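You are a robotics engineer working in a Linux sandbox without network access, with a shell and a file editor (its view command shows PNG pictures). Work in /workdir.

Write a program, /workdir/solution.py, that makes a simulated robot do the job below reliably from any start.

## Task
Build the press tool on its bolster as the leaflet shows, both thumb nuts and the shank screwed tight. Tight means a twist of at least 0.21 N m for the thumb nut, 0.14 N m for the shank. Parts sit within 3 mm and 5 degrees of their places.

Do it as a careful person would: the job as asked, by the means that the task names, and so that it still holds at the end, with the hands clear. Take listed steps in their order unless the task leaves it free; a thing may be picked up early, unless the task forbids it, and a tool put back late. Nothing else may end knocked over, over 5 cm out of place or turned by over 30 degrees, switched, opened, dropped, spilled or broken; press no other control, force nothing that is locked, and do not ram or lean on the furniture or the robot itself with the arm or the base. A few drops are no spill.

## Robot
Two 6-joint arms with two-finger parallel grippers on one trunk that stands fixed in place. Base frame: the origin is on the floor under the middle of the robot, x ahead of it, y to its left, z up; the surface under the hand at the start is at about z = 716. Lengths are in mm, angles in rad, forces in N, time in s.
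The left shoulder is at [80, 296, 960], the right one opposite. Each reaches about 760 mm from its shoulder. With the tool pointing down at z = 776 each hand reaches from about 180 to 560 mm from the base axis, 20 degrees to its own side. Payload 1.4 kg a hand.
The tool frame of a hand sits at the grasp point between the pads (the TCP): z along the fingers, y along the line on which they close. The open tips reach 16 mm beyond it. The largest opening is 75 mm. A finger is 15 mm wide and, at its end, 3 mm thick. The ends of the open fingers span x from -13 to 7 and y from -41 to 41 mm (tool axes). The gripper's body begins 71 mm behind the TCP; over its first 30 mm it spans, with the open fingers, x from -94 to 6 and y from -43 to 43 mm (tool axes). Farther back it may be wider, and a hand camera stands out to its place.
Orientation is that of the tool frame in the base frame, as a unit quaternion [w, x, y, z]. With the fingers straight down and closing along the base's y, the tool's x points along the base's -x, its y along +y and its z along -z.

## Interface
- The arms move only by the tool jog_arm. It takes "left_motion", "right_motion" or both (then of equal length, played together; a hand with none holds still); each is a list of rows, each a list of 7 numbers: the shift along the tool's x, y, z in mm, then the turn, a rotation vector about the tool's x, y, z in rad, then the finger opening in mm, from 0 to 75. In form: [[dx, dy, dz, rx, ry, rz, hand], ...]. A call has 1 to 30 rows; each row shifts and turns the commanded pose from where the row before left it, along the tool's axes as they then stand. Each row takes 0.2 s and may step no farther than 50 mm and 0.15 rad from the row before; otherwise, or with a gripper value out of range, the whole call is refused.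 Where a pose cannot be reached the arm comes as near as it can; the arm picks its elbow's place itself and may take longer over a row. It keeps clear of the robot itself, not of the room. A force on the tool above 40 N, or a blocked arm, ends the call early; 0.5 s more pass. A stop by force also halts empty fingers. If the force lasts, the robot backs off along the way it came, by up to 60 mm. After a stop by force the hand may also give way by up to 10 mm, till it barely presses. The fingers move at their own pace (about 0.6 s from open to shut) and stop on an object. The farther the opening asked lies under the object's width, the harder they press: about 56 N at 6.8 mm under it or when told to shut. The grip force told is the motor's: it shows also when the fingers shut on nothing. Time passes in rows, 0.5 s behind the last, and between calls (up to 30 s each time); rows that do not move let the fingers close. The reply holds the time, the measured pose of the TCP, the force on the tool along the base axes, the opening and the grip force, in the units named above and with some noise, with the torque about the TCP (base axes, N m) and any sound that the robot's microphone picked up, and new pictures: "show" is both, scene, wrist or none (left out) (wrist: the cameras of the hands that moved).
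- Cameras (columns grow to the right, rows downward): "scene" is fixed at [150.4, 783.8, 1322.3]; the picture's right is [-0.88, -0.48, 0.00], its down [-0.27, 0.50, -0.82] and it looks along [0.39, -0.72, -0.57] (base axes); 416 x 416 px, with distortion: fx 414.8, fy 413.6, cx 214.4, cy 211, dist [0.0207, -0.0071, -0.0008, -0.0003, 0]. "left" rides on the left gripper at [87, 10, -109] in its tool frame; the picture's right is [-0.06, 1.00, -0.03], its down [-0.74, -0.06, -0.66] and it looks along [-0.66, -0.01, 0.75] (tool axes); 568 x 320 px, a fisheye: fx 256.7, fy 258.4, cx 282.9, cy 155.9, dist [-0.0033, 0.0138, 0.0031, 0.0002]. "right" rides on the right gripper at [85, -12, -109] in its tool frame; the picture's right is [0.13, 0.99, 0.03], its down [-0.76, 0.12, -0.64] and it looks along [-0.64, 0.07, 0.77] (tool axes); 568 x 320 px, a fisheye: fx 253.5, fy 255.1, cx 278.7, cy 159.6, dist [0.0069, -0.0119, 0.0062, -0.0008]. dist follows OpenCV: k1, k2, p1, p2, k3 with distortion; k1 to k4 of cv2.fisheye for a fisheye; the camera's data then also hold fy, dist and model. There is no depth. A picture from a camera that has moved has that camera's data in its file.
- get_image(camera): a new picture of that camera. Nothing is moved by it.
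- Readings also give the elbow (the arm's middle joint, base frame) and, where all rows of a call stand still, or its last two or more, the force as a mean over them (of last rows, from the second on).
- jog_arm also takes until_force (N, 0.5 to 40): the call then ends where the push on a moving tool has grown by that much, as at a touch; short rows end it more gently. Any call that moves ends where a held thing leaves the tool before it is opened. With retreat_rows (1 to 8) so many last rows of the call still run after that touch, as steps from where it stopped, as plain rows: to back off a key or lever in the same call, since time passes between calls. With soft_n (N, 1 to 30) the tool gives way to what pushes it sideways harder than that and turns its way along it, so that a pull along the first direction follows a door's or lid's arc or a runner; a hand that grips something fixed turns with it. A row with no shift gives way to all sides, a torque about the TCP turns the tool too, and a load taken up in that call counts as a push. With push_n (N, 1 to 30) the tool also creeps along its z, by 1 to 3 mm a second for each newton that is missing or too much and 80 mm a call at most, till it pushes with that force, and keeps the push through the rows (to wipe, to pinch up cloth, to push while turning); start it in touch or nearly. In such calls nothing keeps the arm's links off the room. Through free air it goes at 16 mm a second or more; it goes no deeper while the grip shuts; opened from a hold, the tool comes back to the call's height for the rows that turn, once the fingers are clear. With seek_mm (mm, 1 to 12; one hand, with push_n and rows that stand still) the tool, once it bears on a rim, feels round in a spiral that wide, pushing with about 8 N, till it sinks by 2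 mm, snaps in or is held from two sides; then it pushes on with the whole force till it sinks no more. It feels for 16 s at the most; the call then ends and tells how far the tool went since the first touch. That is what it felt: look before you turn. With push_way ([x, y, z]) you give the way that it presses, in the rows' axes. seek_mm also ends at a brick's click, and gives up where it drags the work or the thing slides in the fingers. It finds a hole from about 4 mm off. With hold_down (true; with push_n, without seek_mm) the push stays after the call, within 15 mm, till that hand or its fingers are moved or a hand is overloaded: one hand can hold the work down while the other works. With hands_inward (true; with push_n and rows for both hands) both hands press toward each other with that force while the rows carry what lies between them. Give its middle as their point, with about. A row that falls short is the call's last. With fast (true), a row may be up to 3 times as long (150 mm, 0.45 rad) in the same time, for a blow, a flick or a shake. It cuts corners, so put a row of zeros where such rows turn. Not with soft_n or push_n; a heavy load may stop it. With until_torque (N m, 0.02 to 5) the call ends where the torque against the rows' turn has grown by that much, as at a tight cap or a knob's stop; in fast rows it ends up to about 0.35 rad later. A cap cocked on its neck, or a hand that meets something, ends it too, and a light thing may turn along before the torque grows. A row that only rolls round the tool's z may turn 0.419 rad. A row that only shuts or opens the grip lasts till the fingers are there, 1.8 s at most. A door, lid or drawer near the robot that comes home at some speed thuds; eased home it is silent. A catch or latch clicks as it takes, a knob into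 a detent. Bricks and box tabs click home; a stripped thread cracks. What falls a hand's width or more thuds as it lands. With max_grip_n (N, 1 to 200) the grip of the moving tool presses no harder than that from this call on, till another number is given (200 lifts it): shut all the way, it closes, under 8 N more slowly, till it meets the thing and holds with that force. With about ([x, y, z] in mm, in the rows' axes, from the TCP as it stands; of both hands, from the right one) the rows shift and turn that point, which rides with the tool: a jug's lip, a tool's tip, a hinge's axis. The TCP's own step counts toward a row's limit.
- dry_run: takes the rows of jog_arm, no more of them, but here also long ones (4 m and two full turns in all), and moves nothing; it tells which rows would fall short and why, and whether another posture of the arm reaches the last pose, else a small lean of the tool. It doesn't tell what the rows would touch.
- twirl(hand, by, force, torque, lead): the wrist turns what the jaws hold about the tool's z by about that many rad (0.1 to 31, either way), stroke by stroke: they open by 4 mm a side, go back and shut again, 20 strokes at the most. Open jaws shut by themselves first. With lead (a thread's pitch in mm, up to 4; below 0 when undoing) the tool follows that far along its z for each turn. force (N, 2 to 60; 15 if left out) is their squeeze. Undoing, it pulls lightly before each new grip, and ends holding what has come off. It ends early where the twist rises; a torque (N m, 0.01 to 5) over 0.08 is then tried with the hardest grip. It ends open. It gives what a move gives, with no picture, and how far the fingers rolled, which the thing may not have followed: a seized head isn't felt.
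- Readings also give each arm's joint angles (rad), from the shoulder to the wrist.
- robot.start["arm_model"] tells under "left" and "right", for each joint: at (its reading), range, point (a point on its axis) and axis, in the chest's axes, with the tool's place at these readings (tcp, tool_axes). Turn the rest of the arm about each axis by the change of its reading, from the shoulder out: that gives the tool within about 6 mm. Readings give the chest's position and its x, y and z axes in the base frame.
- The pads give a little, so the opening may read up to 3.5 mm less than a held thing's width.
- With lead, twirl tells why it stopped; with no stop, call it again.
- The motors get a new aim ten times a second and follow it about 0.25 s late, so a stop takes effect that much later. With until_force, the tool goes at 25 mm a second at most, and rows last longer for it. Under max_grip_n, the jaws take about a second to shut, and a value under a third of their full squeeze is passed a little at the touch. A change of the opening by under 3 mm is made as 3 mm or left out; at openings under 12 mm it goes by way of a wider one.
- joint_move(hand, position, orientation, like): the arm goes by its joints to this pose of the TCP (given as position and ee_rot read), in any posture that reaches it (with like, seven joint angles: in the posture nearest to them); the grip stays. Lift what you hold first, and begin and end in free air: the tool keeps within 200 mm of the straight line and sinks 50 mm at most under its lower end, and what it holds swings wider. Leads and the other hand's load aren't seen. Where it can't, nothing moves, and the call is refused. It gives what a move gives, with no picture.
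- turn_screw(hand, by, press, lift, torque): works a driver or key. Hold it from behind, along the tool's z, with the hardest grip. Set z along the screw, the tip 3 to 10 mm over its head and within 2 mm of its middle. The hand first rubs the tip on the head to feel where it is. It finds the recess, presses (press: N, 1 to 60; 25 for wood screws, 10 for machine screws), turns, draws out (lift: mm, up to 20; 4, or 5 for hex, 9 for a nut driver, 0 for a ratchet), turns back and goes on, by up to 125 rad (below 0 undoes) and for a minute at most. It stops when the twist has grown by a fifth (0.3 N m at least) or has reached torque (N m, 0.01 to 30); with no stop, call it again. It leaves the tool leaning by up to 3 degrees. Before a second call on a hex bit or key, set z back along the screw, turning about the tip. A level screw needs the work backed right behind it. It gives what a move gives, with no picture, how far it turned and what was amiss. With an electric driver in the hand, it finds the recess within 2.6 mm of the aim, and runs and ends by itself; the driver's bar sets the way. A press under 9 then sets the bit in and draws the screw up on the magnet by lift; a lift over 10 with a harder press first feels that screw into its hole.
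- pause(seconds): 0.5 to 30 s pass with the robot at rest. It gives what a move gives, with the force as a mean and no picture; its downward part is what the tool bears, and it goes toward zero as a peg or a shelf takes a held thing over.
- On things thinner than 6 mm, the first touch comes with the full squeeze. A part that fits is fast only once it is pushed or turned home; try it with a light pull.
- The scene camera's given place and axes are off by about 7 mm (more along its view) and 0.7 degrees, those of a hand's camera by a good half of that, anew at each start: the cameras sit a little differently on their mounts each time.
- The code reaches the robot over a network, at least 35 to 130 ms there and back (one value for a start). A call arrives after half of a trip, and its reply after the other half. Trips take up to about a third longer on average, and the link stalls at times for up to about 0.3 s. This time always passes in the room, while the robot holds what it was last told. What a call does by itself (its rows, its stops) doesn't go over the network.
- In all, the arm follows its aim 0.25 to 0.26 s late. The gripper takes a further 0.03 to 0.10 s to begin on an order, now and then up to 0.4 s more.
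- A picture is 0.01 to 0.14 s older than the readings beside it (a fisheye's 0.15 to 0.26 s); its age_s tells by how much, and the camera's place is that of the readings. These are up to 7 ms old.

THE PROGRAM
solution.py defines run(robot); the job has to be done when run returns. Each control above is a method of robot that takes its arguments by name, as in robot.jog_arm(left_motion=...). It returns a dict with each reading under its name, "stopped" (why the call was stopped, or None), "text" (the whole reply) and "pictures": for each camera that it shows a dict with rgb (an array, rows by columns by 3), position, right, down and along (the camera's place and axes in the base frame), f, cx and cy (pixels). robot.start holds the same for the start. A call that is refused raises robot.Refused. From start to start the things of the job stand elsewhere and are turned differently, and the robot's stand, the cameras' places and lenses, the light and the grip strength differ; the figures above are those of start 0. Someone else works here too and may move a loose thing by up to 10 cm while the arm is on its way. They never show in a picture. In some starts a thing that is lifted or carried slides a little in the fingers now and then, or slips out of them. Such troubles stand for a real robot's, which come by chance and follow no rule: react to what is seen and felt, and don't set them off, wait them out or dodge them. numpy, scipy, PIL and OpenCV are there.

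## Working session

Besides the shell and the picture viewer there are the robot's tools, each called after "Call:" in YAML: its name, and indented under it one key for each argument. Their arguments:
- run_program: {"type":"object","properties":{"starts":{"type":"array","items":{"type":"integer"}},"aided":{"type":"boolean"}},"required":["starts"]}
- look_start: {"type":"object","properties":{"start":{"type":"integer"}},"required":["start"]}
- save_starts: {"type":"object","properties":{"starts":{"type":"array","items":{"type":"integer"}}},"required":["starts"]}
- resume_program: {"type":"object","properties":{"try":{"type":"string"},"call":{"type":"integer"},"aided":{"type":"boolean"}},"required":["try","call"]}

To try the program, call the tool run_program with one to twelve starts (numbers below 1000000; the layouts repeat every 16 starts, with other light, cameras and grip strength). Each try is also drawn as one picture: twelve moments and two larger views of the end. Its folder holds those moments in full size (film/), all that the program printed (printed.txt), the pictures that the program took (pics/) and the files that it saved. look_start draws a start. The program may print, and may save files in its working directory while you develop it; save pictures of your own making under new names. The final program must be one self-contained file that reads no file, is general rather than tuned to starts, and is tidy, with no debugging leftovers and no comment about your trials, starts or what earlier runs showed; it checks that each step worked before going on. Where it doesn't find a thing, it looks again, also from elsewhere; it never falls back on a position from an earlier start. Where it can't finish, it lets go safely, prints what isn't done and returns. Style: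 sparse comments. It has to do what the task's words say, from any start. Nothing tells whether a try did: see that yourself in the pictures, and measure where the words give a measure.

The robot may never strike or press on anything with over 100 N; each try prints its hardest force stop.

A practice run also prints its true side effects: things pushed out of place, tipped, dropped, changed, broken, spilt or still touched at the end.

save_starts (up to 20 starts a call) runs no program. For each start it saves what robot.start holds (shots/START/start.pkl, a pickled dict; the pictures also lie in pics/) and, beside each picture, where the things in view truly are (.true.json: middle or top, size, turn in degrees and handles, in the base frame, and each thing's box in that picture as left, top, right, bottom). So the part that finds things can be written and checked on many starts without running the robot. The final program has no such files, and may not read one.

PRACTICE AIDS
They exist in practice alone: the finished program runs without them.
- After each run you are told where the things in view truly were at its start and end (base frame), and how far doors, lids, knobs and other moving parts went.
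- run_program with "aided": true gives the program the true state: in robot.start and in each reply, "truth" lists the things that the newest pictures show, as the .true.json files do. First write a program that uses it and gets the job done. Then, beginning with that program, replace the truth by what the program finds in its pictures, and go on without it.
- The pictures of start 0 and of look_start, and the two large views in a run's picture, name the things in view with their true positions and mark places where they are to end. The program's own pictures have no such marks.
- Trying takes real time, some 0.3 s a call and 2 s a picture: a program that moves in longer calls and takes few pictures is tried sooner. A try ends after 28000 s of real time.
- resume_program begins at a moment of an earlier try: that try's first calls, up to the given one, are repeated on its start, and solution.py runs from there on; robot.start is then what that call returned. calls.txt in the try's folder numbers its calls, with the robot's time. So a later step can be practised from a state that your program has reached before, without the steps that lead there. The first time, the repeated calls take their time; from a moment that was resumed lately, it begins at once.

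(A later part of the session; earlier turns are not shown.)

```bash
cd /workdir; ls runs/002_start0 runs/002_start0/pics; cut -c1-260 runs/002_start0/printed.txt
```

```text
runs/002_start0:
calls.txt
film
film.png
log.pkl
pics
printed.txt
solution.py

runs/002_start0/pics:
000_left.json
000_left.png
000_right.json
000_right.png
000_scene.json
000_scene.png
007_left.json
007_left.png
066_left.json
066_left.png
068_left.json
068_left.png
071_left.json
071_left.png
073_left.json
073_left.png
075_left.json
075_left.png
078_left.json
078_left.png
080_left.json
080_left.png
082_left.json
082_left.png
084_left.json
084_left.png
087_left.json
087_left.png
089_left.json
089_left.png
091_left.json
091_left.png
092_scene.json
092_scene.png
['Refused', '__class__', '__copy__', '__deepcopy__', '__delattr__', '__dict__', '__dir__', '__doc__', '__eq__', '__firstlineno__', '__format__', '__ge__', '__getattr__', '__getattribute__', '__getstate__', '__gt__', '__hash__', '__init__', '__init_subclass__',
left t 0.8 cmd [ 312.3  241.9 1012.8] err [0.1 0.1 0. ] [-0.   0.   0.1] F [0.7, 0.4, 0.6] T [-0.02, 0.0, 0.02] gap 75.0 None
left t 1.6 cmd [ 312.3  241.9 1012.8] err [0.1 0.1 0. ] [-0.   0.   0.1] F [-0.3, 0.1, 0.3] T [0.0, 0.05, 0.01] gap 75.0 None
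left t 2.3 cmd [ 312.3  241.9 1012.8] err [0.1 0.1 0. ] [-0.   0.   0.1] F [0.0, 0.0, -0.6] T [0.0, 0.03, -0.03] gap 75.0 None
time: 2.3
left_position: [312.4, 242.0, 1012.8]
left_ee_rot: [0.001, 0.003, 1.0, -0.003]
left_ft_force: [0.0, 0.0, -0.6]
left_mean force: [0.09, 0.13, 0.14]
left_torque: [0.0, 0.03, -0.03]
left_finger_gap: 75.0
left_finger_force: 0.1
left_joint angles: [0.192, 0.119, 0.0, 1.569, 1.45, 1.566, 0.185]
left_elbow: [110.0, 289.8, 1222.1]
right_position: [268.7, -22.8, 935.2]
right_ee_rot: [-0.002, -0.01, 1.0, 0.006]
right_ft_force: [0.0, -0.1, -0.5]
right_mean force: [0.05, 0.38, 0.14]
right_torque: [-0.02, -0.02, 0.01]
right_finger_gap: 75.0
right_finger_force: 0.1
right_joint angles: [0.829, 0.405, 0.0, 1.515, 1.216, 1.56, 0.81]
right_elbow: [144.0, -209.0, 1203.0]
left joints allow a turn about the tool's z of: [2.269, -1.92]
chest position: [-0.2, -0.1, 959.9]
chest axes: [[1.0, 0.0, 0.0], [0.0, 1.0, 0.0], [0.0, 0.0, 1.0]]
dict_keys(['stopped', 'text', 'time', 'left_position', 'left_ee_rot', 'left_ft_force', 'left_mean force', 'left_torque', 'left_finger_gap', 'left_finger_force', 'left_joint angles', 'left_elbow', 'right_position', 'right_ee_rot', 'right_ft_force', 'right_mean 
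right t 4.5 cmd [ 300. -300.  950.] err [-0.3 -0.6 -3.2] [-0.8  0.6 -0.9] F [2.6, 0.7, -0.8] T [-0.08, 0.02, -0.09] gap 75.0 None
left t 6.3 cmd [420. 100. 860.] err [-6.8  1.4  1.4] [-0.1  0.8  1.4] F [-8.7, 4.5, -1.8] T [0.02, 0.09, 0.1] gap 75.0 None
taken
dict_keys(['stopped', 'text', 'taken', 'truth', 'pictures', 'wall'])
[{'name': 'guide pillar', 'centre': [561.0, 391.0, 766.0], 'size': [15.0, 15.0, 93.0], 'yaw': -12.0, 'tilt': 0, 'foot_top_z': [720.0, 813.0]}, {'name': 'long dowel', 'centre': [549.0, 296.0, 747.0], 'size': [9.0, 9.0, 54.0], 'yaw': 9.0, 'tilt': 0, 'foot_top_z'
left t 7.2 cmd [420. 100. 860.] err [-4.5  0.   3.1] [-0.4  0.4  1. ] F [-9.6, 4.6, -1.5] T [-0.06, 0.06, 0.1] gap 75.0 None
left t 8.0 cmd [420. 100. 860.] err [-4.5  0.   3.1] [-0.4  0.4  1. ] F [-8.8, 3.9, -1.5] T [-0.06, 0.08, 0.09] gap 75.0 None
left t 8.7 cmd [421.5 100.  860. ] err [-3.4 -0.8  4.2] [-0.6 -0.1  1. ] F [-10.8, 6.2, -1.1] T [-0.06, 0.07, 0.1] gap 75.0 None
left t 9.5 cmd [423. 100. 860.] err [-4. -1.  5.] [-0.6 -0.2  0.9] F [-10.0, 5.4, -0.8] T [-0.03, 0.06, 0.06] gap 75.0 None
left t 10.3 cmd [424.5 100.  860. ] err [-2.1 -2.3  5.8] [-0.9 -0.6  0.9] F [-10.7, 5.9, -1.0] T [-0.1, -0.02, 0.09] gap 75.0 None
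left t 11.1 cmd [426. 100. 860.] err [-1.  -2.8  4.2] [-0.9 -0.6  0.5] F [-11.4, 4.7, -1.4] T [-0.1, -0.04, 0.07] gap 75.0 None
left t 11.9 cmd [427.5 100.  860. ] err [-2.  -2.7  4.7] [-0.9 -0.6  0.5] F [-11.8, 5.8, -0.4] T [-0.09, -0.03, 0.1] gap 75.0 None
left t 12.6 cmd [429. 100. 860.] err [-2.  -3.2  5.6] [-1.  -0.7  0.5] F [-12.2, 5.2, -0.8] T [-0.11, -0.02, 0.08] gap 75.0 None
left t 13.4 cmd [430.5 100.  860. ] err [-1.6 -4.   5.1] [-0.9 -0.6  0.4] F [-11.5, 5.6, -1.8] T [-0.07, -0.08, 0.1] gap 75.0 None
left t 14.2 cmd [432. 100. 860.] err [-1.8 -4.6  6. ] [-1.  -0.7  0.3] F [-11.7, 5.8, -1.8] T [-0.03, -0.04, 0.1] gap 75.0 None
left t 15.0 cmd [430.5 100.  860. ] err [-0.7 -4.4  6. ] [-1.  -0.7  0.3] F [-5.3, 1.8, -0.4] T [-0.07, -0.01, 0.09] gap 75.0 None
left t 15.8 cmd [429. 100. 860.] err [ 0.8 -4.5  6. ] [-1.  -0.7  0.3] F [-3.8, 1.3, 1.5] T [-0.04, 0.05, 0.07] gap 75.0 None
left t 16.5 cmd [427.5 100.  860. ] err [ 2.  -4.6  5.9] [-1.  -0.7  0.2] F [2.6, -1.3, 1.7] T [-0.05, 0.02, 0.05] gap 75.0 None
left t 17.3 cmd [426. 100. 860.] err [ 1.3 -3.7  4.2] [-0.7 -0.3  0.2] F [4.8, -2.3, 1.7] T [0.0, 0.09, 0.05] gap 75.0 None
left t 18.1 cmd [424.5 100.  860. ] err [-1.  -1.8  0.9] [-0.4  0.4  0.2] F [4.7, -3.1, 2.1] T [0.0, 0.07, 0.03] gap 75.0 None
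left t 18.9 cmd [423. 100. 860.] err [-0.5 -1.6 -0.1] [-0.2  0.5  0.2] F [6.4, -4.0, 0.8] T [-0.03, 0.13, 0.05] gap 75.0 None
left t 19.6 cmd [421.5 100.  860. ] err [-1.4 -1.  -2.7] [-0.   0.9  0.1] F [7.2, -4.0, 1.6] T [0.0, 0.13, 0.03] gap 75.0 None
left t 20.4 cmd [420. 100. 860.] err [-0.7 -0.5 -4.2] [-0.   1.1  0.1] F [7.7, -5.0, 1.6] T [-0.05, 0.11, 0.0] gap 75.0 None
left t 21.2 cmd [420.  101.5 860. ] err [-2.  -1.1 -6. ] [0.1 1.3 0.1] F [8.6, -5.5, -0.3] T [-0.03, 0.1, 0.0] gap 75.0 None
left t 22.0 cmd [420. 103. 860.] err [-2.3 -1.6 -6.8] [0.3 1.3 0.2] F [9.8, -5.4, 0.0] T [-0.05, 0.09, 0.1] gap 75.0 None
left t 22.8 cmd [420.  104.5 860. ] err [-3.3 -2.1 -8. ] [0.3 1.6 0.2] F [9.7, -5.5, 0.0] T [-0.03, 0.13, 0.06] gap 75.0 None
left t 23.6 cmd [420. 106. 860.] err [-3.7 -3.  -8.7] [0.3 1.7 0.3] F [9.0, -5.6, -0.1] T [-0.05, 0.15, 0.12] gap 75.0 None
left t 24.3 cmd [420.  107.5 860. ] err [ -4.7  -2.9 -10.8] [0.5 1.9 0.3] F [10.3, -6.3, -0.5] T [-0.03, 0.11, 0.1] gap 75.0 None
left t 25.1 cmd [420. 109. 860.] err [ -4.8  -3.8 -10.9] [0.5 1.9 0.3] F [11.0, -5.7, -0.5] T [-0.04, 0.11, 0.1] gap 75.0 None
left t 25.9 cmd [420.  110.5 860. ] err [ -4.6  -3.3 -10.9] [0.5 1.9 0.3] F [10.7, -7.0, -0.6] T [-0.03, 0.1, 0.06] gap 75.0 None
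left t 26.7 cmd [420. 112. 860.] err [ -4.5  -3.3 -10.9] [0.5 1.9 0.3] F [11.1, -6.8, -0.6] T [0.0, 0.12, 0.13] gap 75.0 None
left t 27.4 cmd [420.  110.5 860. ] err [ -4.2  -1.5 -10.9] [0.5 1.9 0.3] F [7.7, -5.0, -2.1] T [-0.04, 0.04, 0.12] gap 75.0 None
left t 28.2 cmd [420. 109. 860.] err [ -4.3  -0.1 -10.9] [0.5 1.9 0.3] F [4.6, -2.9, -1.8] T [-0.08, 0.04, 0.08] gap 75.0 None
left t 29.0 cmd [420.  107.5 860. ] err [ -4.6   0.8 -10.9] [0.5 1.9 0.2] F [4.3, -2.6, -1.4] T [-0.08, 0.03, 0.03] gap 75.0 None
left t 29.8 cmd [420. 106. 860.] err [ -4.8   1.5 -10.7] [0.5 1.9 0.1] F [2.1, -1.3, -1.5] T [-0.06, 0.03, 0.07] gap 75.0 None
left t 30.6 cmd [420.  104.5 860. ] err [ -5.1   2.6 -10.6] [0.5 1.9 0.1] F [-1.0, -0.1, -3.0] T [-0.06, -0.01, 0.02] gap 75.0 None
left t 31.4 cmd [420. 103. 860.] err [ -5.2   3.9 -10.9] [0.5 2.  0.1] F [-3.1, 2.7, -3.7] T [0.0, 0.02, -0.03] gap 75.0 None
left t 32.1 cmd [420.  101.5 860. ] err [-3.9  4.2 -9.4] [0.3 1.6 0.1] F [-3.8, 2.8, -2.7] T [-0.06, 0.02, -0.03] gap 75.0 None
left t 33.1 cmd [420. 100. 860.] err [-2.9  3.6 -8.5] [ 0.2  1.4 -0.2] F [-3.3, 3.1, -1.9] T [-0.07, -0.03, -0.02] gap 75.0 None
left t 33.9 cmd [420.  100.  861.5] err [-3.2  3.2 -9.9] [ 0.2  1.4 -0.2] F [-2.6, 1.3, -4.0] T [-0.11, 0.0, -0.04] gap 75.0 None
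left t 34.7 cmd [420. 100. 863.] err [ -2.7   3.1 -10. ] [ 0.1  1.3 -0.2] F [-2.0, 1.6, -3.6] T [-0.08, -0.06, -0.08] gap 75.0 None
left t 35.5 cmd [420.  100.  864.5] err [ -3.1   3.4 -10.8] [ 0.2  1.4 -0.2] F [-3.3, 2.3, -3.6] T [-0.09, -0.04, -0.04] gap 75.0 None
left t 36.3 cmd [420. 100. 866.] err [ -2.4   2.9 -10.2] [ 0.2  1.4 -0.2] F [-2.9, 2.7, -2.9] T [-0.09, -0.04, -0.08] gap 75.0 None
left t 37.0 cmd [420.  100.  867.5] err [ -2.8   3.2 -11.3] [ 0.2  1.5 -0.2] F [-2.3, 2.7, -4.0] T [-0.13, -0.04, -0.06] gap 75.0 None
left t 37.8 cmd [420. 100. 869.] err [ -3.3   3.5 -12.3] [ 0.2  1.5 -0.2] F [-3.4, 2.4, -2.8] T [-0.08, -0.07, -0.03] gap 75.0 None
left t 38.6 cmd [420.  100.  870.5] err [ -3.3   3.  -12.8] [ 0.2  1.5 -0.2] F [-2.0, 1.7, -3.2] T [-0.1, -0.04, -0.05] gap 75.0 None
left t 39.4 cmd [420. 100. 872.] err [ -2.8   3.2 -12.2] [ 0.3  1.6 -0.2] F [-2.5, 2.1, -3.0] T [-0.09, -0.03, -0.08] gap 75.0 None
left t 40.2 cmd [420.  100.  870.5] err [ -2.9   3.3 -10.7] [ 0.3  1.6 -0.2] F [-1.3, 1.7, -2.6] T [-0.05, -0.01, -0.06] gap 75.0 None
left t 40.9 cmd [420. 100. 869.] err [-2.8  3.2 -9.3] [ 0.3  1.5 -0.2] F [1.6, -0.4, -2.0] T [-0.03, 0.02, -0.04] gap 75.0 None
left t 41.7 cmd [420.  100.  867.5] err [-2.7  3.2 -7.9] [ 0.2  1.6 -0.2] F [1.5, 0.0, -1.5] T [-0.04, 0.05, -0.05] gap 75.0 None
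left t 42.5 cmd [420. 100. 866.] err [-2.6  3.1 -6.4] [ 0.2  1.6 -0.2] F [3.0, -0.4, -1.0] T [-0.06, 0.07, -0.05] gap 75.0 None
left t 43.3 cmd [420.  100.  864.5] err [-2.5  3.  -5. ] [ 0.2  1.5 -0.2] F [5.9, -1.1, 0.5] T [-0.01, 0.1, -0.02] gap 75.0 None
left t 44.1 cmd [420. 100. 863.] err [-1.4  2.1 -3.8] [ 0.1  1.3 -0.2] F [6.7, -1.1, 1.0] T [0.0, 0.13, -0.03] gap 75.0 None
left t 44.9 cmd [420.  100.  861.5] err [-0.6  1.7 -2.5] [-0.   0.9 -0.2] F [7.3, -2.2, 0.6] T [-0.02, 0.09, -0.08] gap 75.0 None
left t 45.6 cmd [420. 100. 860.] err [ 0.1  1.5 -1.8] [-0.1  0.8 -0.2] F [7.0, -3.4, 2.0] T [0.0, 0.09, -0.06] gap 75.0 None
left t 47.2 cmd [450.  60. 790.] err [-1.6  3.5  5.6] [-0.2  0.6 -0.6] F [-10.2, 6.7, 0.3] T [-0.01, 0.03, -0.09] gap 75.0 None
[{'name': 'guide pillar', 'centre': [561.0, 391.0, 766.0], 'size': [15.0, 15.0, 93.0], 'yaw': -12.0, 'tilt': 0, 'foot_top_z': [720.0, 813.0]}, {'name': 'long dowel', 'centre': [549.0, 296.0, 747.0], 'size': [9.0, 9.0, 54.0], 'yaw': 9.0, 'tilt': 0, 'foot_top_z'
left t 49.5 cmd [450.  60. 790.] err [-1.7  3.3  5.6] [-0.2  0.6 -0.5] F [-8.5, 5.6, 0.9] T [-0.01, 0.09, -0.08] gap 0.0 None
left t 51.4 cmd [450. 100. 920.] err [-2.5 -4.4 -4.8] [-0.4  1.4  0.4] F [7.6, -4.2, 1.8] T [-0.09, 0.15, 0.07] gap 74.8 None
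left t 53.6 cmd [640. 170. 950.] err [-6.3 -0.5  3.7] [-0.4  0.8  0.6] F [-15.3, 3.4, -2.7] T [-0.07, 0.14, 0.06] gap 74.8 None
left t 55.3 cmd [610. 170. 890.] err [ -1.7   2.5 -14.4] [-0.1  2.1  0.2] F [8.8, -1.3, -1.3] T [-0.01, 0.16, -0.02] gap 74.8 None
left t 56.8 cmd [590. 170. 850.] err [ -2.9   2.2 -16.9] [ 0.2  2.4 -0.1] F [9.4, -2.5, -3.5] T [-0.05, 0.14, -0.03] gap 74.8 None
left t 58.3 cmd [640.  60. 950.] err [10.2 -3.8 23.8] [-2.4 -5.1 -1.4] F [-5.3, 2.4, 0.3] T [-0.03, -0.08, -0.13] gap 74.8 None
left t 59.9 cmd [610.  60. 890.] err [-12.8  10.4 -33.1] [ 1.8  4.  -0.8] F [0.7, 1.0, -4.0] T [0.04, 0.14, -0.1] gap 74.8 None
left t 61.3 cmd [590.  60. 850.] err [ -5.1   6.  -21.4] [ 1.   2.2 -0.8] F [11.1, -5.3, -1.7] T [0.02, 0.16, -0.13] gap 74.8 None
left t 62.6 cmd [640. -30. 950.] err [ -8.6  26.1 -10.1] [-2.9 -4.6 -1.2] F [-5.3, 3.7, 1.4] T [-0.04, -0.06, -0.15] gap 74.8 None
left t 64.1 cmd [610. -30. 890.] err [-30.9  42.4 -69.2] [ 2.1  3.9 -0.8] F [0.1, 0.1, -3.4] T [0.04, 0.1, -0.13] gap 74.8 None
left t 65.5 cmd [590. -30. 850.] err [-23.  38. -55.] [ 1.1  2.  -0.8] F [10.5, -5.9, -2.6] T [0.04, 0.13, -0.11] gap 74.8 None
{'stopped': None, 'text': 'left hand would fall short: row 1 (row 1: the arm is stretched; short by 189.0 mm and 0.0 rad; no clear posture reaches the last pose from here)', 'left hand would fall short': 'row 1 (row 1: the arm is stretched; short by 189.0 mm a
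```

```bash
cd /workdir; cat > exp/mont.py <<'EOF'
import sys,cv2,numpy as np,os
def mont(files,out,scale=1.6,cols=2,rot=True,crop=None):
    ims=[]
    for f in files:
        im=cv2.imread(f) if isinstance(f,str) else f
        if rot: im=im[::-1,::-1]
        if crop: im=im[crop[1]:crop[3],crop[0]:crop[2]]
        im=cv2.resize(np.ascontiguousarray(im),None,fx=scale,fy=scale,interpolation=cv2.INTER_CUBIC)
        if isinstance(f,str): cv2.putText(im,os.path.basename(f)[:-4],(5,18),0,0.6,(0,255,255),1)
        ims.append(im)
    H=max(i.shape[0] for i in ims);W=max(i.shape[1] for i in ims)
    ims=[cv2.copyMakeBorder(i,0,H-i.shape[0],0,W-i.shape[1],0) for i in ims]
    while len(ims)%cols: ims.append(ims[0]*0)
    cv2.imwrite(out,np.vstack([np.hstack(ims[i:i+cols]) for i in range(0,len(ims),cols)]))
if __name__=='__main__':
    mont(sys.argv[4:],sys.argv[1],float(sys.argv[2]),int(sys.argv[3]))
EOF
P=runs/002_start0/pics; python3 exp/mont.py pics/a.png 1.6 2 $P/007_left.png $P/066_left.png $P/068_left.png $P/071_left.png $P/073_left.png $P/075_left.png $P/080_left.png $P/087_left.png
```

```text
(no output)
```

View /workdir/pics/a.png

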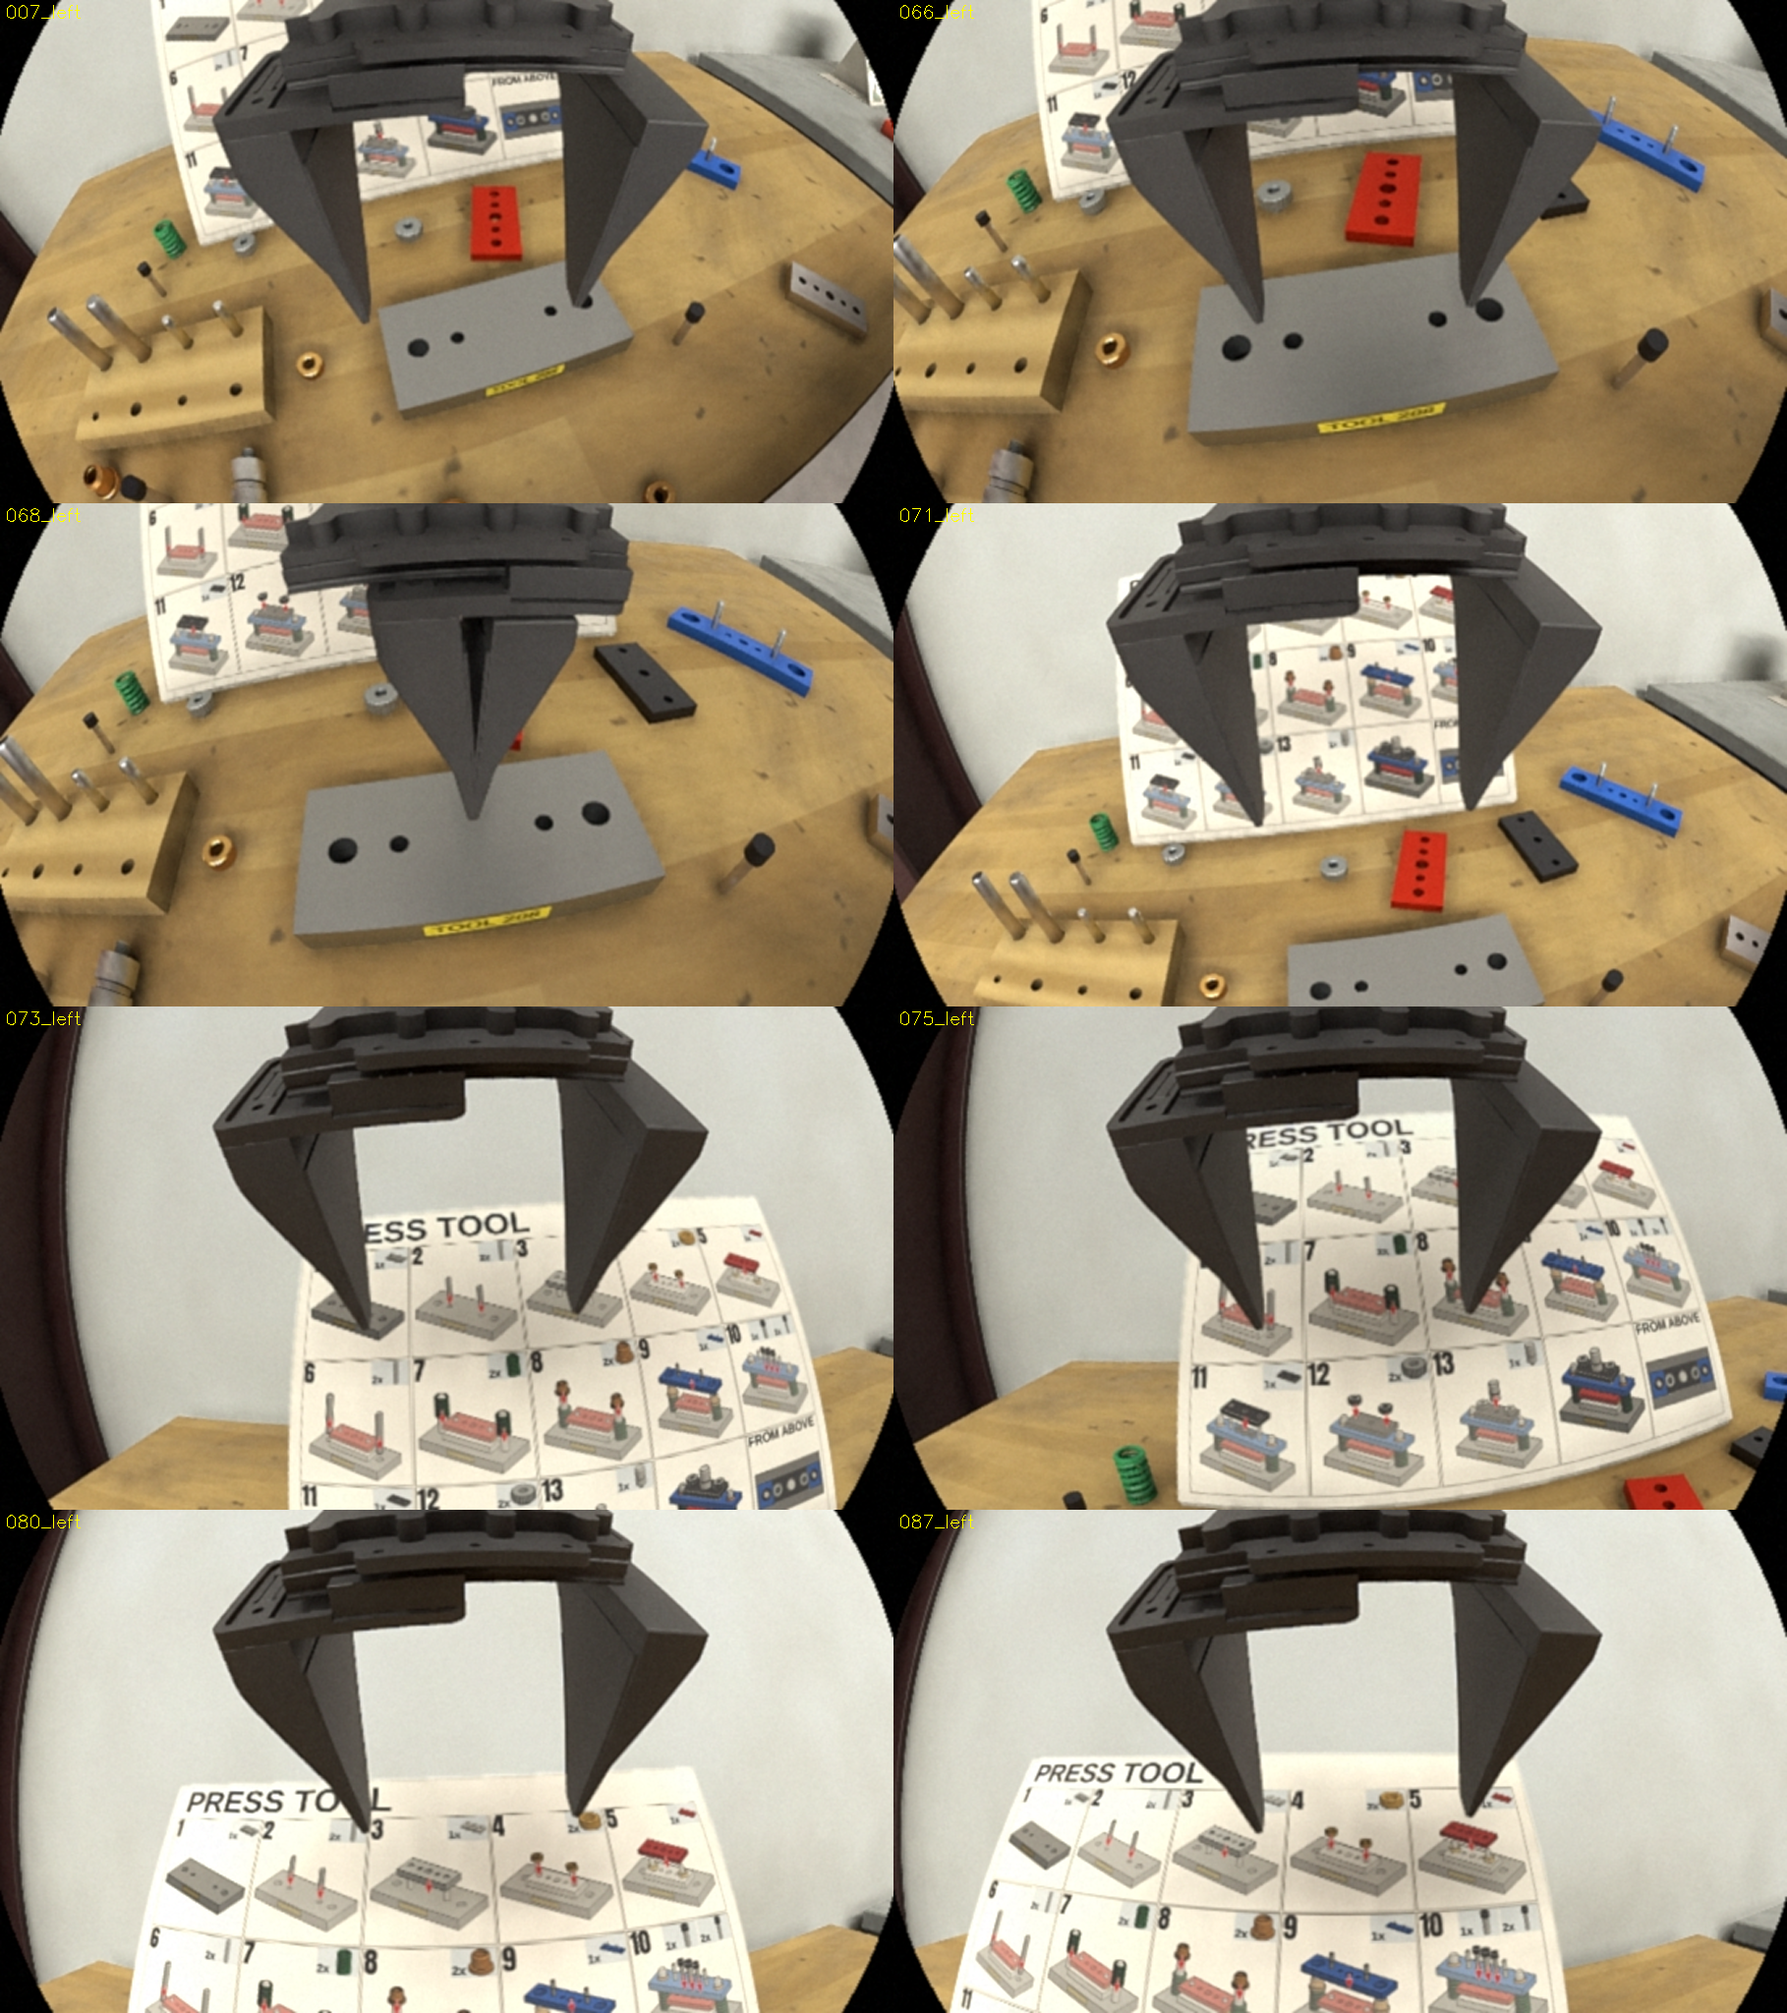

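Call:
save_starts:
  starts: [16,18,32,34,50]

```text
shots/16: start.pkl, pics/000_scene.true.json, pics/000_right.true.json, pics/000_left.true.json
shots/18: start.pkl, pics/000_scene.true.json, pics/000_right.true.json, pics/000_left.true.json
shots/32: start.pkl, pics/000_scene.true.json, pics/000_right.true.json, pics/000_left.true.json
shots/34: start.pkl, pics/000_scene.true.json, pics/000_right.true.json, pics/000_left.true.json
shots/50: start.pkl, pics/000_scene.true.json, pics/000_right.true.json, pics/000_left.true.json
```

```bash
cd /workdir; python3 -c "
import json,pickle
for s in [0,16,32,2,18,34,50]:
    d=pickle.load(open(f'shots/{s}/start.pkl','rb'))
    print('start',s, d['pictures']['scene']['position'],d['left_position'])
    print('  ',[(t['name'][:9],[int(x) for x in t['centre']]) for t in json.load(open(f'shots/{s}/pics/000_scene.true.json'))['things']], [t['size'] for t in json.load(open(f'shots/{s}/pics/000_scene.true.json'))['things'] if t['name']=='punch plate'])
"
```

```text
start 0 [ 150.4  783.8 1322.3] [312.3, 241.9, 1012.8]
   [('guide pil', [561, 391, 766]), ('long dowe', [549, 296, 747]), ('brass spa', [502, 198, 721]), ('pillar sp', [385, 346, 737]), ('bronze gu', [458, 400, 727]), ('guide pil', [555, 344, 766]), ('long dowe', [544, 248, 747]), ('brass spa', [310, 27, 721]), ('pillar sp', [711, 332, 737]), ('bronze gu', [360, 144, 727]), ('die plate', [333, -245, 723]), ('stripper ', [581, 2, 721]), ('punch pla', [585, -277, 738]), ('thin punc', [395, -62, 738]), ('thick pun', [430, 337, 738]), ('thin punc', [647, 344, 738])] [[163.0, 45.0, 45.0]]
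start 16 [ 344.6  812.7 1355.6] [301.9, 253.1, 980.7]
   [('guide pil', [561, 391, 766]), ('long dowe', [549, 296, 747]), ('brass spa', [502, 198, 721]), ('pillar sp', [385, 346, 737]), ('bronze gu', [458, 400, 727]), ('guide pil', [555, 344, 766]), ('long dowe', [544, 248, 747]), ('brass spa', [310, 27, 721]), ('pillar sp', [711, 332, 737]), ('bronze gu', [360, 144, 727]), ('die plate', [333, -245, 723]), ('stripper ', [581, 2, 721]), ('punch pla', [585, -277, 738]), ('thin punc', [395, -62, 738]), ('thick pun', [430, 337, 738]), ('thin punc', [647, 344, 738])] [[163.0, 45.0, 45.0]]
start 32 [ 319.4  694.1 1635. ] [267.1, 579.6, 935.9]
   [('guide pil', [562, 391, 766]), ('long dowe', [550, 296, 747]), ('brass spa', [502, 198, 721]), ('pillar sp', [385, 346, 737]), ('bronze gu', [458, 400, 727]), ('guide pil', [556, 343, 766]), ('long dowe', [544, 248, 747]), ('brass spa', [310, 27, 721]), ('pillar sp', [711, 332, 737]), ('bronze gu', [361, 143, 727]), ('die plate', [333, -245, 723]), ('stripper ', [581, 2, 721]), ('punch pla', [585, -277, 738]), ('thin punc', [395, -62, 738]), ('thick pun', [430, 337, 738]), ('thin punc', [647, 344, 738])] [[163.0, 45.0, 45.0]]
start 2 [-189.6  838.7 2188.6] [305.8, 139.8, 982.6]
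   [('guide pil', [607, 237, 779]), ('long dowe', [624, 138, 759]), ('brass spa', [656, 32, 732]), ('pillar sp', [785, 249, 748]), ('bronze gu', [389, 130, 738]), ('guide pil', [615, 188, 779]), ('long dowe', [633, 88, 759]), ('brass spa', [726, 150, 732]), ('pillar sp', [515, 275, 748]), ('bronze gu', [427, 295, 738]), ('die plate', [384, 29, 733]), ('stripper ', [388, -497, 732]), ('punch pla', [560, -398, 750]), ('thin punc', [534, 346, 750]), ('thick pun', [569, -268, 750]), ('thin punc', [455, 78, 750])] [[171.0, 47.0, 47.0]]
start 18 [ -180.2 -1158.4  1191.9] [338.7, 506.5, 945.5]
   [('guide pil', [607, 237, 779]), ('long dowe', [624, 138, 759]), ('brass spa', [656, 32, 732]), ('pillar sp', [785, 249, 748]), ('bronze gu', [389, 130, 738]), ('guide pil', [615, 188, 779]), ('long dowe', [633, 88, 759]), ('brass spa', [726, 150, 732]), ('pillar sp', [515, 275, 748]), ('bronze gu', [427, 295, 738]), ('die plate', [384, 29, 733]), ('stripper ', [388, -497, 732]), ('punch pla', [560, -398, 750]), ('thin punc', [534, 346, 750]), ('thick pun', [569, -268, 750]), ('thin punc', [455, 78, 750])] [[171.0, 47.0, 47.0]]
start 34 [  83.2  399.5 1699.8] [270.4, 448.6, 1000.2]
   [('guide pil', [607, 237, 779]), ('long dowe', [624, 138, 759]), ('brass spa', [656, 32, 732]), ('pillar sp', [785, 249, 748]), ('bronze gu', [389, 130, 738]), ('guide pil', [615, 188, 779]), ('long dowe', [633, 88, 759]), ('brass spa', [726, 150, 732]), ('pillar sp', [515, 275, 748]), ('bronze gu', [427, 295, 738]), ('die plate', [384, 29, 733]), ('stripper ', [388, -497, 732]), ('punch pla', [560, -398, 750]), ('thin punc', [534, 346, 750]), ('thick pun', [569, -268, 750]), ('thin punc', [455, 78, 750])] [[171.0, 47.0, 47.0]]
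start 50 [ 220.6 -257.9 1842. ] [339.4, 505.8, 945.4]
   [('guide pil', [607, 237, 779]), ('long dowe', [624, 138, 759]), ('brass spa', [656, 32, 732]), ('pillar sp', [785, 249, 748]), ('bronze gu', [389, 130, 738]), ('guide pil', [615, 188, 779]), ('long dowe', [633, 88, 759]), ('brass spa', [726, 150, 732]), ('pillar sp', [515, 275, 748]), ('bronze gu', [427, 295, 738]), ('die plate', [384, 29, 733]), ('stripper ', [388, -497, 732]), ('punch pla', [560, -398, 750]), ('thin punc', [534, 346, 750]), ('thick pun', [569, -268, 750]), ('thin punc', [455, 78, 750])] [[171.0, 47.0, 47.0]]
```

```bash
cd /workdir; cat > exp/kin.py <<'EOF'
import numpy as np
from scipy.spatial.transform import Rotation as Ro
def quatR(q): return Ro.from_quat([q[1],q[2],q[3],q[0]]).as_matrix()
def rv(v):
    v=np.asarray(v,float);a=np.linalg.norm(v)
    if a<1e-12: return np.eye(3)
    x,y,z=v/a;K=np.array([[0,-z,y],[z,0,-x],[-y,x,0]])
    return np.eye(3)+np.sin(a)*K+(1-np.cos(a))*K@K
def logR(R): return Ro.from_matrix(R).as_rotvec()
J6=[0,1,3,4,5,6]
class Kin:
    def __init__(s,start,h):
        m=start['arm_model'][h]; c=np.array([0,0,960.])
        s.at=np.array(m['at'])[J6]; s.pt=np.array(m['point'])[J6]+c; s.ax=np.array(m['axis'])[J6]
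        s.ax/=np.linalg.norm(s.ax,axis=1)[:,None]
        s.rng=np.array(m['range'])[J6]; s.tcp=np.array(m['tcp'])+c; s.R=Ro.from_matrix(np.array(m['tool_axes']).T).as_matrix()
    def fk(s,q,jac=False):
        R=np.eye(3);t=np.zeros(3);A=[];P=[]
        for i in range(6):
            A.append(R@s.ax[i]);P.append(R@s.pt[i]+t)
            Ri=rv(s.ax[i]*(q[i]-s.at[i])); t=t+R@(s.pt[i]-Ri@s.pt[i]); R=R@Ri
        p=R@s.tcp+t;R=R@s.R
        if not jac: return p,R
        A=np.array(A);P=np.array(P)
        return p,R,np.vstack([np.cross(A,p-P).T,A.T]),P
    def ik(s,p,R,q):
        q=np.array(q,float)
        for i in range(50):
            pp,RR,J,_=s.fk(q,True)
            e=np.r_[p-pp,logR(R@RR.T)*300];J[3:]*=300
            if np.linalg.norm(e)<1e-3:break
            q+=np.linalg.solve(J.T@J+np.eye(6)*1,J.T@e).clip(-.3,.3)
        return q
EOF
cat > exp/a1.py <<'EOF'
import pickle,sys; from kin import *
np.set_printoptions(precision=1,suppress=True,linewidth=200)
log=pickle.load(open('../runs/002_start0/log.pkl','rb'))
st=log[0][2];h='left';K=Kin(st,h)
p,R=K.fk(K.at)
prev=None
for n,k,o in log[1:]:
    if n!='jog_arm' or h+'_motion' not in k: continue
    for r in k[h+'_motion']:
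        p=p+R@np.array(r[:3]);R=R@rv(r[3:6])
    q=np.array(o[h+'_joint angles'])[J6]
    qc=K.ik(p,R,q)
    pp,RR,J,_=K.fk(q,True)
    J[:3]/=1000
    tau=J.T@np.r_[o[h+'_ft_force'],o[h+'_torque']]
    print(o['time'],'fkerr',pp-o[h+'_position'],'q-qc',(q-qc)*1000,'dq',(q-prev)*1000 if prev is not None else '','tau*10',tau*10)
    prev=q
EOF
cd exp; python3 a1.py
```

```text
0.8 fkerr [ 0.5 -0.2 -0.2] q-qc [-0.7 -0.4  0.1 -1.2 -0.3  0.5] dq  tau*10 [-1.6 -1.2 -2.6 -1.3  0.6  0. ]
1.6 fkerr [ 0.5 -0.2 -0.2] q-qc [-0.7 -0.4  0.1 -1.2 -0.3  0.5] dq [0. 0. 0. 0. 0. 0.] tau*10 [-0.2 -0.4  0.5  1.4 -0.1  0.1]
2.3 fkerr [ 0.5 -0.2 -0.2] q-qc [-0.7 -0.4  0.1 -1.2 -0.3  0.5] dq [0. 0. 0. 0. 0. 0.] tau*10 [ 0.3  1.7  1.5  0.  -0.  -0.3]
6.3 fkerr [-0.  -0.1  0. ] q-qc [ -0.9 -21.1  31.4  -0.2  -9.4  22.3] dq [ 304.  652. -337. -300.   -4.  -66.] tau*10 [ 0.4 17.5 32.7 23.5 -0.4  0.6]
7.2 fkerr [-0.2 -0.2  0.1] q-qc [  0.1 -21.1  22.4  -0.2  -9.4  18.3] dq [ 1.  0. -9.  0.  0. -4.] tau*10 [ 1.9 16.3 33.7 25.1 -1.6  0.7]
8.0 fkerr [-0.2 -0.2  0.1] q-qc [  0.1 -21.1  22.4  -0.2  -9.4  18.3] dq [0. 0. 0. 0. 0. 0.] tau*10 [ 2.9 15.5 30.9 22.8 -2.1  0.7]
8.7 fkerr [-0.2 -0.2  0.3] q-qc [  0.7 -25.1  23.   -4.7  -9.4  17.9] dq [ -1.   2. -10.   0.   0.  -2.] tau*10 [-1.5 16.5 38.  29.8 -0.3  0.2]
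9.5 fkerr [-0.  -0.5 -0.2] q-qc [  2.2 -29.2  28.7  -9.4  -9.4  18.4] dq [ 0.  2. -5.  0.  0. -1.] tau*10 [ 0.2 14.3 34.3 27.4 -0.5  0. ]
10.3 fkerr [ 0.1 -0.1  0.4] q-qc [  1.8 -30.3  23.5 -12.1  -9.4  18. ] dq [ -2.   5. -16.   2.   0.  -2.] tau*10 [-0.6 14.8 35.8 28.4 -0.5  0.3]
11.1 fkerr [ 0.2  0.1 -0.1] q-qc [  1.3 -22.5  18.5 -13.9  -9.4  14.5] dq [ -2.  14. -16.   3.   0.  -5.] tau*10 [ 5.2 16.5 36.6 28.2 -2.7  0.7]
11.9 fkerr [-0.1  0.  -0.2] q-qc [  2.8 -26.8  24.6 -14.7  -9.4  14. ] dq [ 0.  2. -5.  4.  0. -2.] tau*10 [ 1.7 13.4 37.  30.8 -1.4  0.6]
12.6 fkerr [-0.3  0.1  0. ] q-qc [  4.3 -30.1  25.9 -14.6  -9.4  11.5] dq [  0.   3. -10.   5.   0.  -4.] tau*10 [ 4.9 15.  37.8 30.8 -2.8  0.7]
13.4 fkerr [-0.3 -0.1 -0.3] q-qc [  5.8 -25.5  21.3 -14.6  -9.4  12.1] dq [  0.  11. -16.   5.   0.  -1.] tau*10 [ 1.8 18.4 38.2 29.1 -1.   0.7]
14.2 fkerr [-0.4 -0.2 -0.5] q-qc [  7.3 -27.   20.8 -13.7  -9.4  13.6] dq [  0.   5. -12.   6.   0.   0.] tau*10 [ 1.5 19.1 39.3 30.3 -0.7  0.6]
15.0 fkerr [ 0.  -0.3  0.4] q-qc [  5.8 -22.5   9.3  -7.6  -9.4  10.1] dq [ 0. -2.  0.  1.  0. -2.] tau*10 [ 3.3  6.4 15.6 12.7 -2.1  1.1]
15.8 fkerr [-0.  -0.2  0.1] q-qc [  4.3 -16.1  -1.1  -3.6  -9.4   8.5] dq [ 0.  0.  1. -1.  0.  0.] tau*10 [ 2.3 -2.1  8.  10.4 -1.7  0.8]
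16.5 fkerr [ 0.3 -0.2  0.2] q-qc [  2.8  -9.8 -12.4   1.3  -9.4   9. ] dq [0. 0. 0. 0. 0. 2.] tau*10 [ -1.   -9.6 -11.6  -6.4  -0.5   0.6]
17.3 fkerr [-0.1  0.3  0. ] q-qc [  1.3  -4.5 -12.5   6.1  -9.4   7.5] dq [ 0. -1. 11.  0.  0.  0.] tau*10 [ -1.8 -11.1 -17.5 -11.3  -0.1   0.6]
18.1 fkerr [-0.1 -0.5 -0.4] q-qc [ 1.8  1.7 -6.5  6.9 -9.4  6. ] dq [ 2.  0. 17. -4.  0.  0.] tau*10 [  1.5 -13.3 -19.4 -11.9  -1.3   0.8]
18.9 fkerr [-0.1 -0.1 -0.7] q-qc [  0.2   7.8 -11.3   9.6  -9.4   4.4] dq [ 0.  0.  6. -2.  0.  0.] tau*10 [  1.1  -9.7 -21.9 -16.7  -1.7   1. ]
19.6 fkerr [-0.3 -0.3  0.2] q-qc [  0.7  11.9 -10.   11.3  -9.4   2.9] dq [ 2. -2. 12. -3.  0.  0.] tau*10 [ -0.4 -13.6 -25.5 -17.8  -0.9   0.7]
20.4 fkerr [-0.2 -0.4  0. ] q-qc [ -0.9  17.9 -13.6  10.8  -9.4   1.3] dq [ 0.  0.  7. -5.  0.  0.] tau*10 [  2.5 -15.1 -28.7 -20.4  -2.3   0.7]
21.2 fkerr [-0.2  0.3 -0.4] q-qc [-0.  21.2 -9.3  9.3 -9.4  4.2] dq [-2.  0. 10. -4.  0.  0.] tau*10 [  2.5  -8.9 -28.  -23.8  -2.    0.8]
22.0 fkerr [-0.1  0.4 -0.5] q-qc [  0.9  24.4 -10.9   9.7  -9.4   5.1] dq [-2.  0.  4. -2.  0. -2.] tau*10 [ -1.1 -11.4 -31.8 -26.2  -1.1   1.5]
22.8 fkerr [-0.1  0.  -0.3] q-qc [  3.8  27.6 -11.5  11.1  -9.4   8. ] dq [ 0.  0.  5. -1.  0.  0.] tau*10 [ -0.2 -11.1 -31.4 -25.6  -1.4   1.2]
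23.6 fkerr [-0.3 -0.3 -0.5] q-qc [  6.7  30.7 -13.   11.4  -9.4  10.9] dq [ 0.  0.  4. -2.  0.  0.] tau*10 [  1.  -10.1 -29.5 -24.2  -2.3   1.9]
24.3 fkerr [-0.1  0.   0.2] q-qc [ 6.7 31.8 -8.4  8.7 -9.4 11.9] dq [-3. -2. 10. -5.  0. -2.] tau*10 [  1.3 -10.6 -33.5 -28.2  -2.    1.8]
25.1 fkerr [-0.1 -0.5  0.4] q-qc [  9.6  32.9 -10.8   9.   -9.4  13.8] dq [ 0. -2.  3. -2.  0. -1.] tau*10 [ -2.2 -11.  -34.6 -29.1  -0.7   1.4]
25.9 fkerr [ 0.3  0.2 -0.1] q-qc [ 6.6 33.  -9.1  7.3 -9.5 12.8] dq [-6. -3.  7. -4.  0. -4.] tau*10 [  3.7 -11.1 -35.5 -30.   -2.8   1.6]
26.7 fkerr [-0.3 -0.6 -0.1] q-qc [  8.5  34.  -10.4   8.5  -9.5  13.7] dq [-1. -2.  4. -1.  0. -2.] tau*10 [  1.6 -11.1 -36.  -30.3  -2.1   2.2]
27.4 fkerr [-0.2 -0.1 -0.1] q-qc [ 3.6 31.  -5.1  6.3 -9.5  9.8] dq [-2.  0.  0.  0.  0. -1.] tau*10 [  1.9  -1.9 -22.7 -22.7  -1.9   1.9]
28.2 fkerr [-0.1  0.  -0.1] q-qc [ 0.6 27.9  0.2  4.  -9.4  6.8] dq [0. 0. 0. 0. 0. 0.] tau*10 [  0.7   0.9 -12.5 -13.9  -1.6   1.2]
29.0 fkerr [-0.1 -0.1 -0.1] q-qc [-0.3 24.8  5.6  1.7 -9.4  3.9] dq [2. 0. 0. 0. 0. 0.] tau*10 [  0.7  -0.3 -12.2 -12.8  -1.3   0.6]
29.8 fkerr [-0.1  0.3 -0.3] q-qc [-2.3 21.7 11.  -0.6 -9.4  0.9] dq [1. 0. 0. 0. 0. 0.] tau*10 [-0.1  3.  -4.4 -6.7 -0.9  0.8]
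30.6 fkerr [ 0.1 -0.2  0. ] q-qc [-3.2 18.6 14.5 -1.9 -9.4 -1. ] dq [ 2.  0. -2.  1.  0.  1.] tau*10 [ 2.1 12.1  7.9  0.1 -1.3  0.4]
31.4 fkerr [0.2 0.  0.3] q-qc [-6.1 15.4 20.1 -4.3 -9.4 -3.9] dq [0. 0. 0. 0. 0. 0.] tau*10 [-3.3 18.8 19.1  7.8  1.7 -0.9]
32.1 fkerr [ 0.3 -0.5  0.2] q-qc [-7.  12.2 18.7 -6.7 -9.4 -6.8] dq [ 2.  0. -7.  0.  0.  0.] tau*10 [-2.3 15.4 18.9  9.7  0.7 -0.8]
33.1 fkerr [ 0.  -0.1  0.3] q-qc [-6.9  8.9 19.4 -9.2 -9.4 -9.7] dq [ 3.  0. -5.  0.  0.  0.] tau*10 [-4.4 11.5 15.9  8.9  1.6 -0.9]
33.9 fkerr [0.3 0.3 0.2] q-qc [ -6.9  10.2  23.3 -14.3  -9.4  -9.7] dq [0. 0. 0. 0. 0. 0.] tau*10 [ 0.9 18.1 15.9  4.5 -0.9 -0.5]
34.7 fkerr [ 0.3  0.2 -0. ] q-qc [ -6.9  11.4  22.2 -15.4  -9.4  -9.7] dq [ 0.  0. -5.  4.  0.  0.] tau*10 [-1.  15.8 13.6  3.4  0.6 -1.1]
35.5 fkerr [0.2 0.1 0.4] q-qc [ -6.9  12.5  22.2 -13.6  -9.4  -9.7] dq [ 0.  0. -4.  7.  0.  0.] tau*10 [-1.3 17.4 17.9  7.   0.4 -0.8]
36.3 fkerr [0.5 0.1 0.1] q-qc [ -6.9  13.7  18.2 -13.8  -9.4  -9.7] dq [ 0.  0. -8.  5.  0.  0.] tau*10 [-3.2 14.5 16.   7.   1.3 -1.4]
37.0 fkerr [0.3 0.1 0.4] q-qc [ -6.9  14.8  20.3 -14.   -9.4  -9.7] dq [ 0.  0. -2.  5.  0.  0.] tau*10 [-4.5 18.  16.5  5.   1.4 -1.3]
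37.8 fkerr [ 0.5 -0.1  0.5] q-qc [ -6.9  15.8  22.5 -15.2  -9.4  -9.7] dq [ 0.  0. -2.  4.  0.  0.] tau*10 [-1.6 14.1 16.4  7.5  0.6 -0.7]
38.6 fkerr [0.6 0.4 0.2] q-qc [ -6.9  16.9  23.7 -17.4  -9.4  -9.7] dq [ 0.  0. -3.  3.  0.  0.] tau*10 [-1.6 14.2 12.9  3.7  0.4 -0.9]
39.4 fkerr [-0.1  0.3 -0.3] q-qc [ -6.9  19.9  19.  -11.7  -9.4  -9.7] dq [ 0.  2. -9. 11.  0.  0.] tau*10 [-1.8 14.1 14.3  5.4  0.7 -1.3]
40.2 fkerr [-0.   0.2 -0.3] q-qc [-6.9 18.9 14.7 -6.4 -9.4 -9.7] dq [0. 0. 0. 0. 0. 0.] tau*10 [-2.9 11.7 10.3  3.   1.2 -1.1]
40.9 fkerr [ 0.5 -0.   0.4] q-qc [-6.9 15.8 10.5 -3.2 -9.4 -9.7] dq [ 0. -2.  0. -2.  0.  0.] tau*10 [-1.3  6.2 -0.5 -4.8  0.4 -0.5]
41.7 fkerr [ 0.4 -0.   0.5] q-qc [-6.9 14.8  6.3  2.  -9.4 -9.7] dq [0. 0. 0. 0. 0. 0.] tau*10 [-2.5  4.8 -0.5 -3.7  0.7 -0.8]
42.5 fkerr [-0.2  0.4  0.1] q-qc [-6.9 13.7  4.2  7.2 -9.4 -9.7] dq [0. 0. 2. 0. 0. 0.] tau*10 [-4.   1.4 -5.7 -6.9  1.  -0.9]
43.3 fkerr [0.1 0.2 0.1] q-qc [-6.9 12.5  0.2 10.4 -9.4 -9.7] dq [ 0.  0.  0. -2.  0.  0.] tau*10 [ -7.5  -6.8 -16.4 -12.6   2.4  -0.8]
44.1 fkerr [0.1 0.6 0.2] q-qc [-6.9 11.4 -3.8 10.6 -9.4 -9.7] dq [ 0.  0.  0. -5.  0.  0.] tau*10 [ -9.   -9.2 -19.1 -13.8   3.   -1. ]
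44.9 fkerr [-0.1 -0.3  0.2] q-qc [-4.9 10.2 -7.7 10.7 -9.4 -9.7] dq [ 2.  0.  0. -5.  0.  0.] tau*10 [ -5.8  -9.2 -21.8 -16.9   1.9  -1.2]
45.6 fkerr [-0.1  0.4  0.1] q-qc [-6.9  8.9 -8.6 10.8 -9.4 -9.7] dq [-2.  0.  3. -5.  0.  0.] tau*10 [ -1.  -14.9 -25.4 -16.9  -0.   -0.4]
47.2 fkerr [-0.1  0.3 -0.6] q-qc [ -6.4 -14.    6.5  15.7  -7.4 -17.2] dq [  25.  269. -244.  -28.    2.  217.] tau*10 [-1.  19.  35.1 29.6  1.1 -2.8]
49.5 fkerr [-0.1  0.4 -0.6] q-qc [ -6.4 -14.    6.5  15.7  -7.4 -14.2] dq [0. 0. 0. 0. 0. 3.] tau*10 [-0.9 13.6 28.5 25.5  0.5 -2.4]
51.4 fkerr [ 0.1  0.  -0.3] q-qc [  4.4  17.2 -10.4  10.5 -13.7  16.7] dq [ -32. -496.  382. -166.   75.  -24.] tau*10 [  0.1 -10.5 -27.2 -20.6  -1.6   2.2]
53.6 fkerr [-0.2 -0.6  0.4] q-qc [  3.  -24.3  19.2  14.7   0.5  17.1] dq [-240.  218. -375. -307.   28. -164.] tau*10 [-0.  17.4 41.4 37.2 -0.1  0.1]
55.3 fkerr [ 0.3 -0.3  0.1] q-qc [ -6.5  31.6 -16.6  20.5  -9.4   6.3] dq [   5.  -54.  394. -313.    0.    0.] tau*10 [ -3.9   1.1 -18.5 -15.5   0.3   0.2]
56.8 fkerr [-0.1  0.3 -0.1] q-qc [ -7.2  37.3 -16.9  22.2 -13.6  -0.6] dq [  10.  -12.  199. -179.    3.    1.] tau*10 [  1.5   7.1 -18.2 -15.1  -1.9   0.9]
58.3 fkerr [ 0.3  0.  -0.2] q-qc [ -6.2 -48.3  44.  -98.8 -22.3 -19.9] dq [  171.   388. -1220.   708.   105.   109.] tau*10 [ 0.  -3.5  4.  10.   0.1 -1.5]
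59.9 fkerr [-0.   0.2 -0.4] q-qc [-10.2  14.8  69.7 -13.  -17.1 -16.5] dq [  20. -212.  784. -393.   21.   22.] tau*10 [-6.  23.8 15.2  5.4  0.3 -1.4]
61.3 fkerr [ 0.1 -0.5  0.7] q-qc [ -8.7  25.5  17.1  -5.4 -18.5 -16.1] dq [  19.  -31.  185. -185.   10.   14.] tau*10 [  3.1  -5.1 -29.5 -22.7  -3.3   0.8]
62.6 fkerr [-0.1 -0.   0.4] q-qc [-33.9   0.    0.    0.  -38.7 -43.6] dq [  71.  309. -969.  535.   42.   49.] tau*10 [-3.5 -8.2  1.7  9.9  1.5 -2.1]
64.1 fkerr [-0.2  0.4 -0.8] q-qc [ -37.4   -3.9  537.3 -169.1  -36.7  -40.5] dq [  25. -169.  724. -374.   20.   26.] tau*10 [ 0.5 20.5 12.8  4.5 -1.7 -1.2]
65.5 fkerr [-0.2 -0.4 -0.2] q-qc [ -36.9 -113.   425.4 -286.7  -36.7  -39.8] dq [  21.  -25.  170. -178.   13.   18.] tau*10 [  0.3  -3.9 -27.1 -21.4  -2.9   1.1]
```

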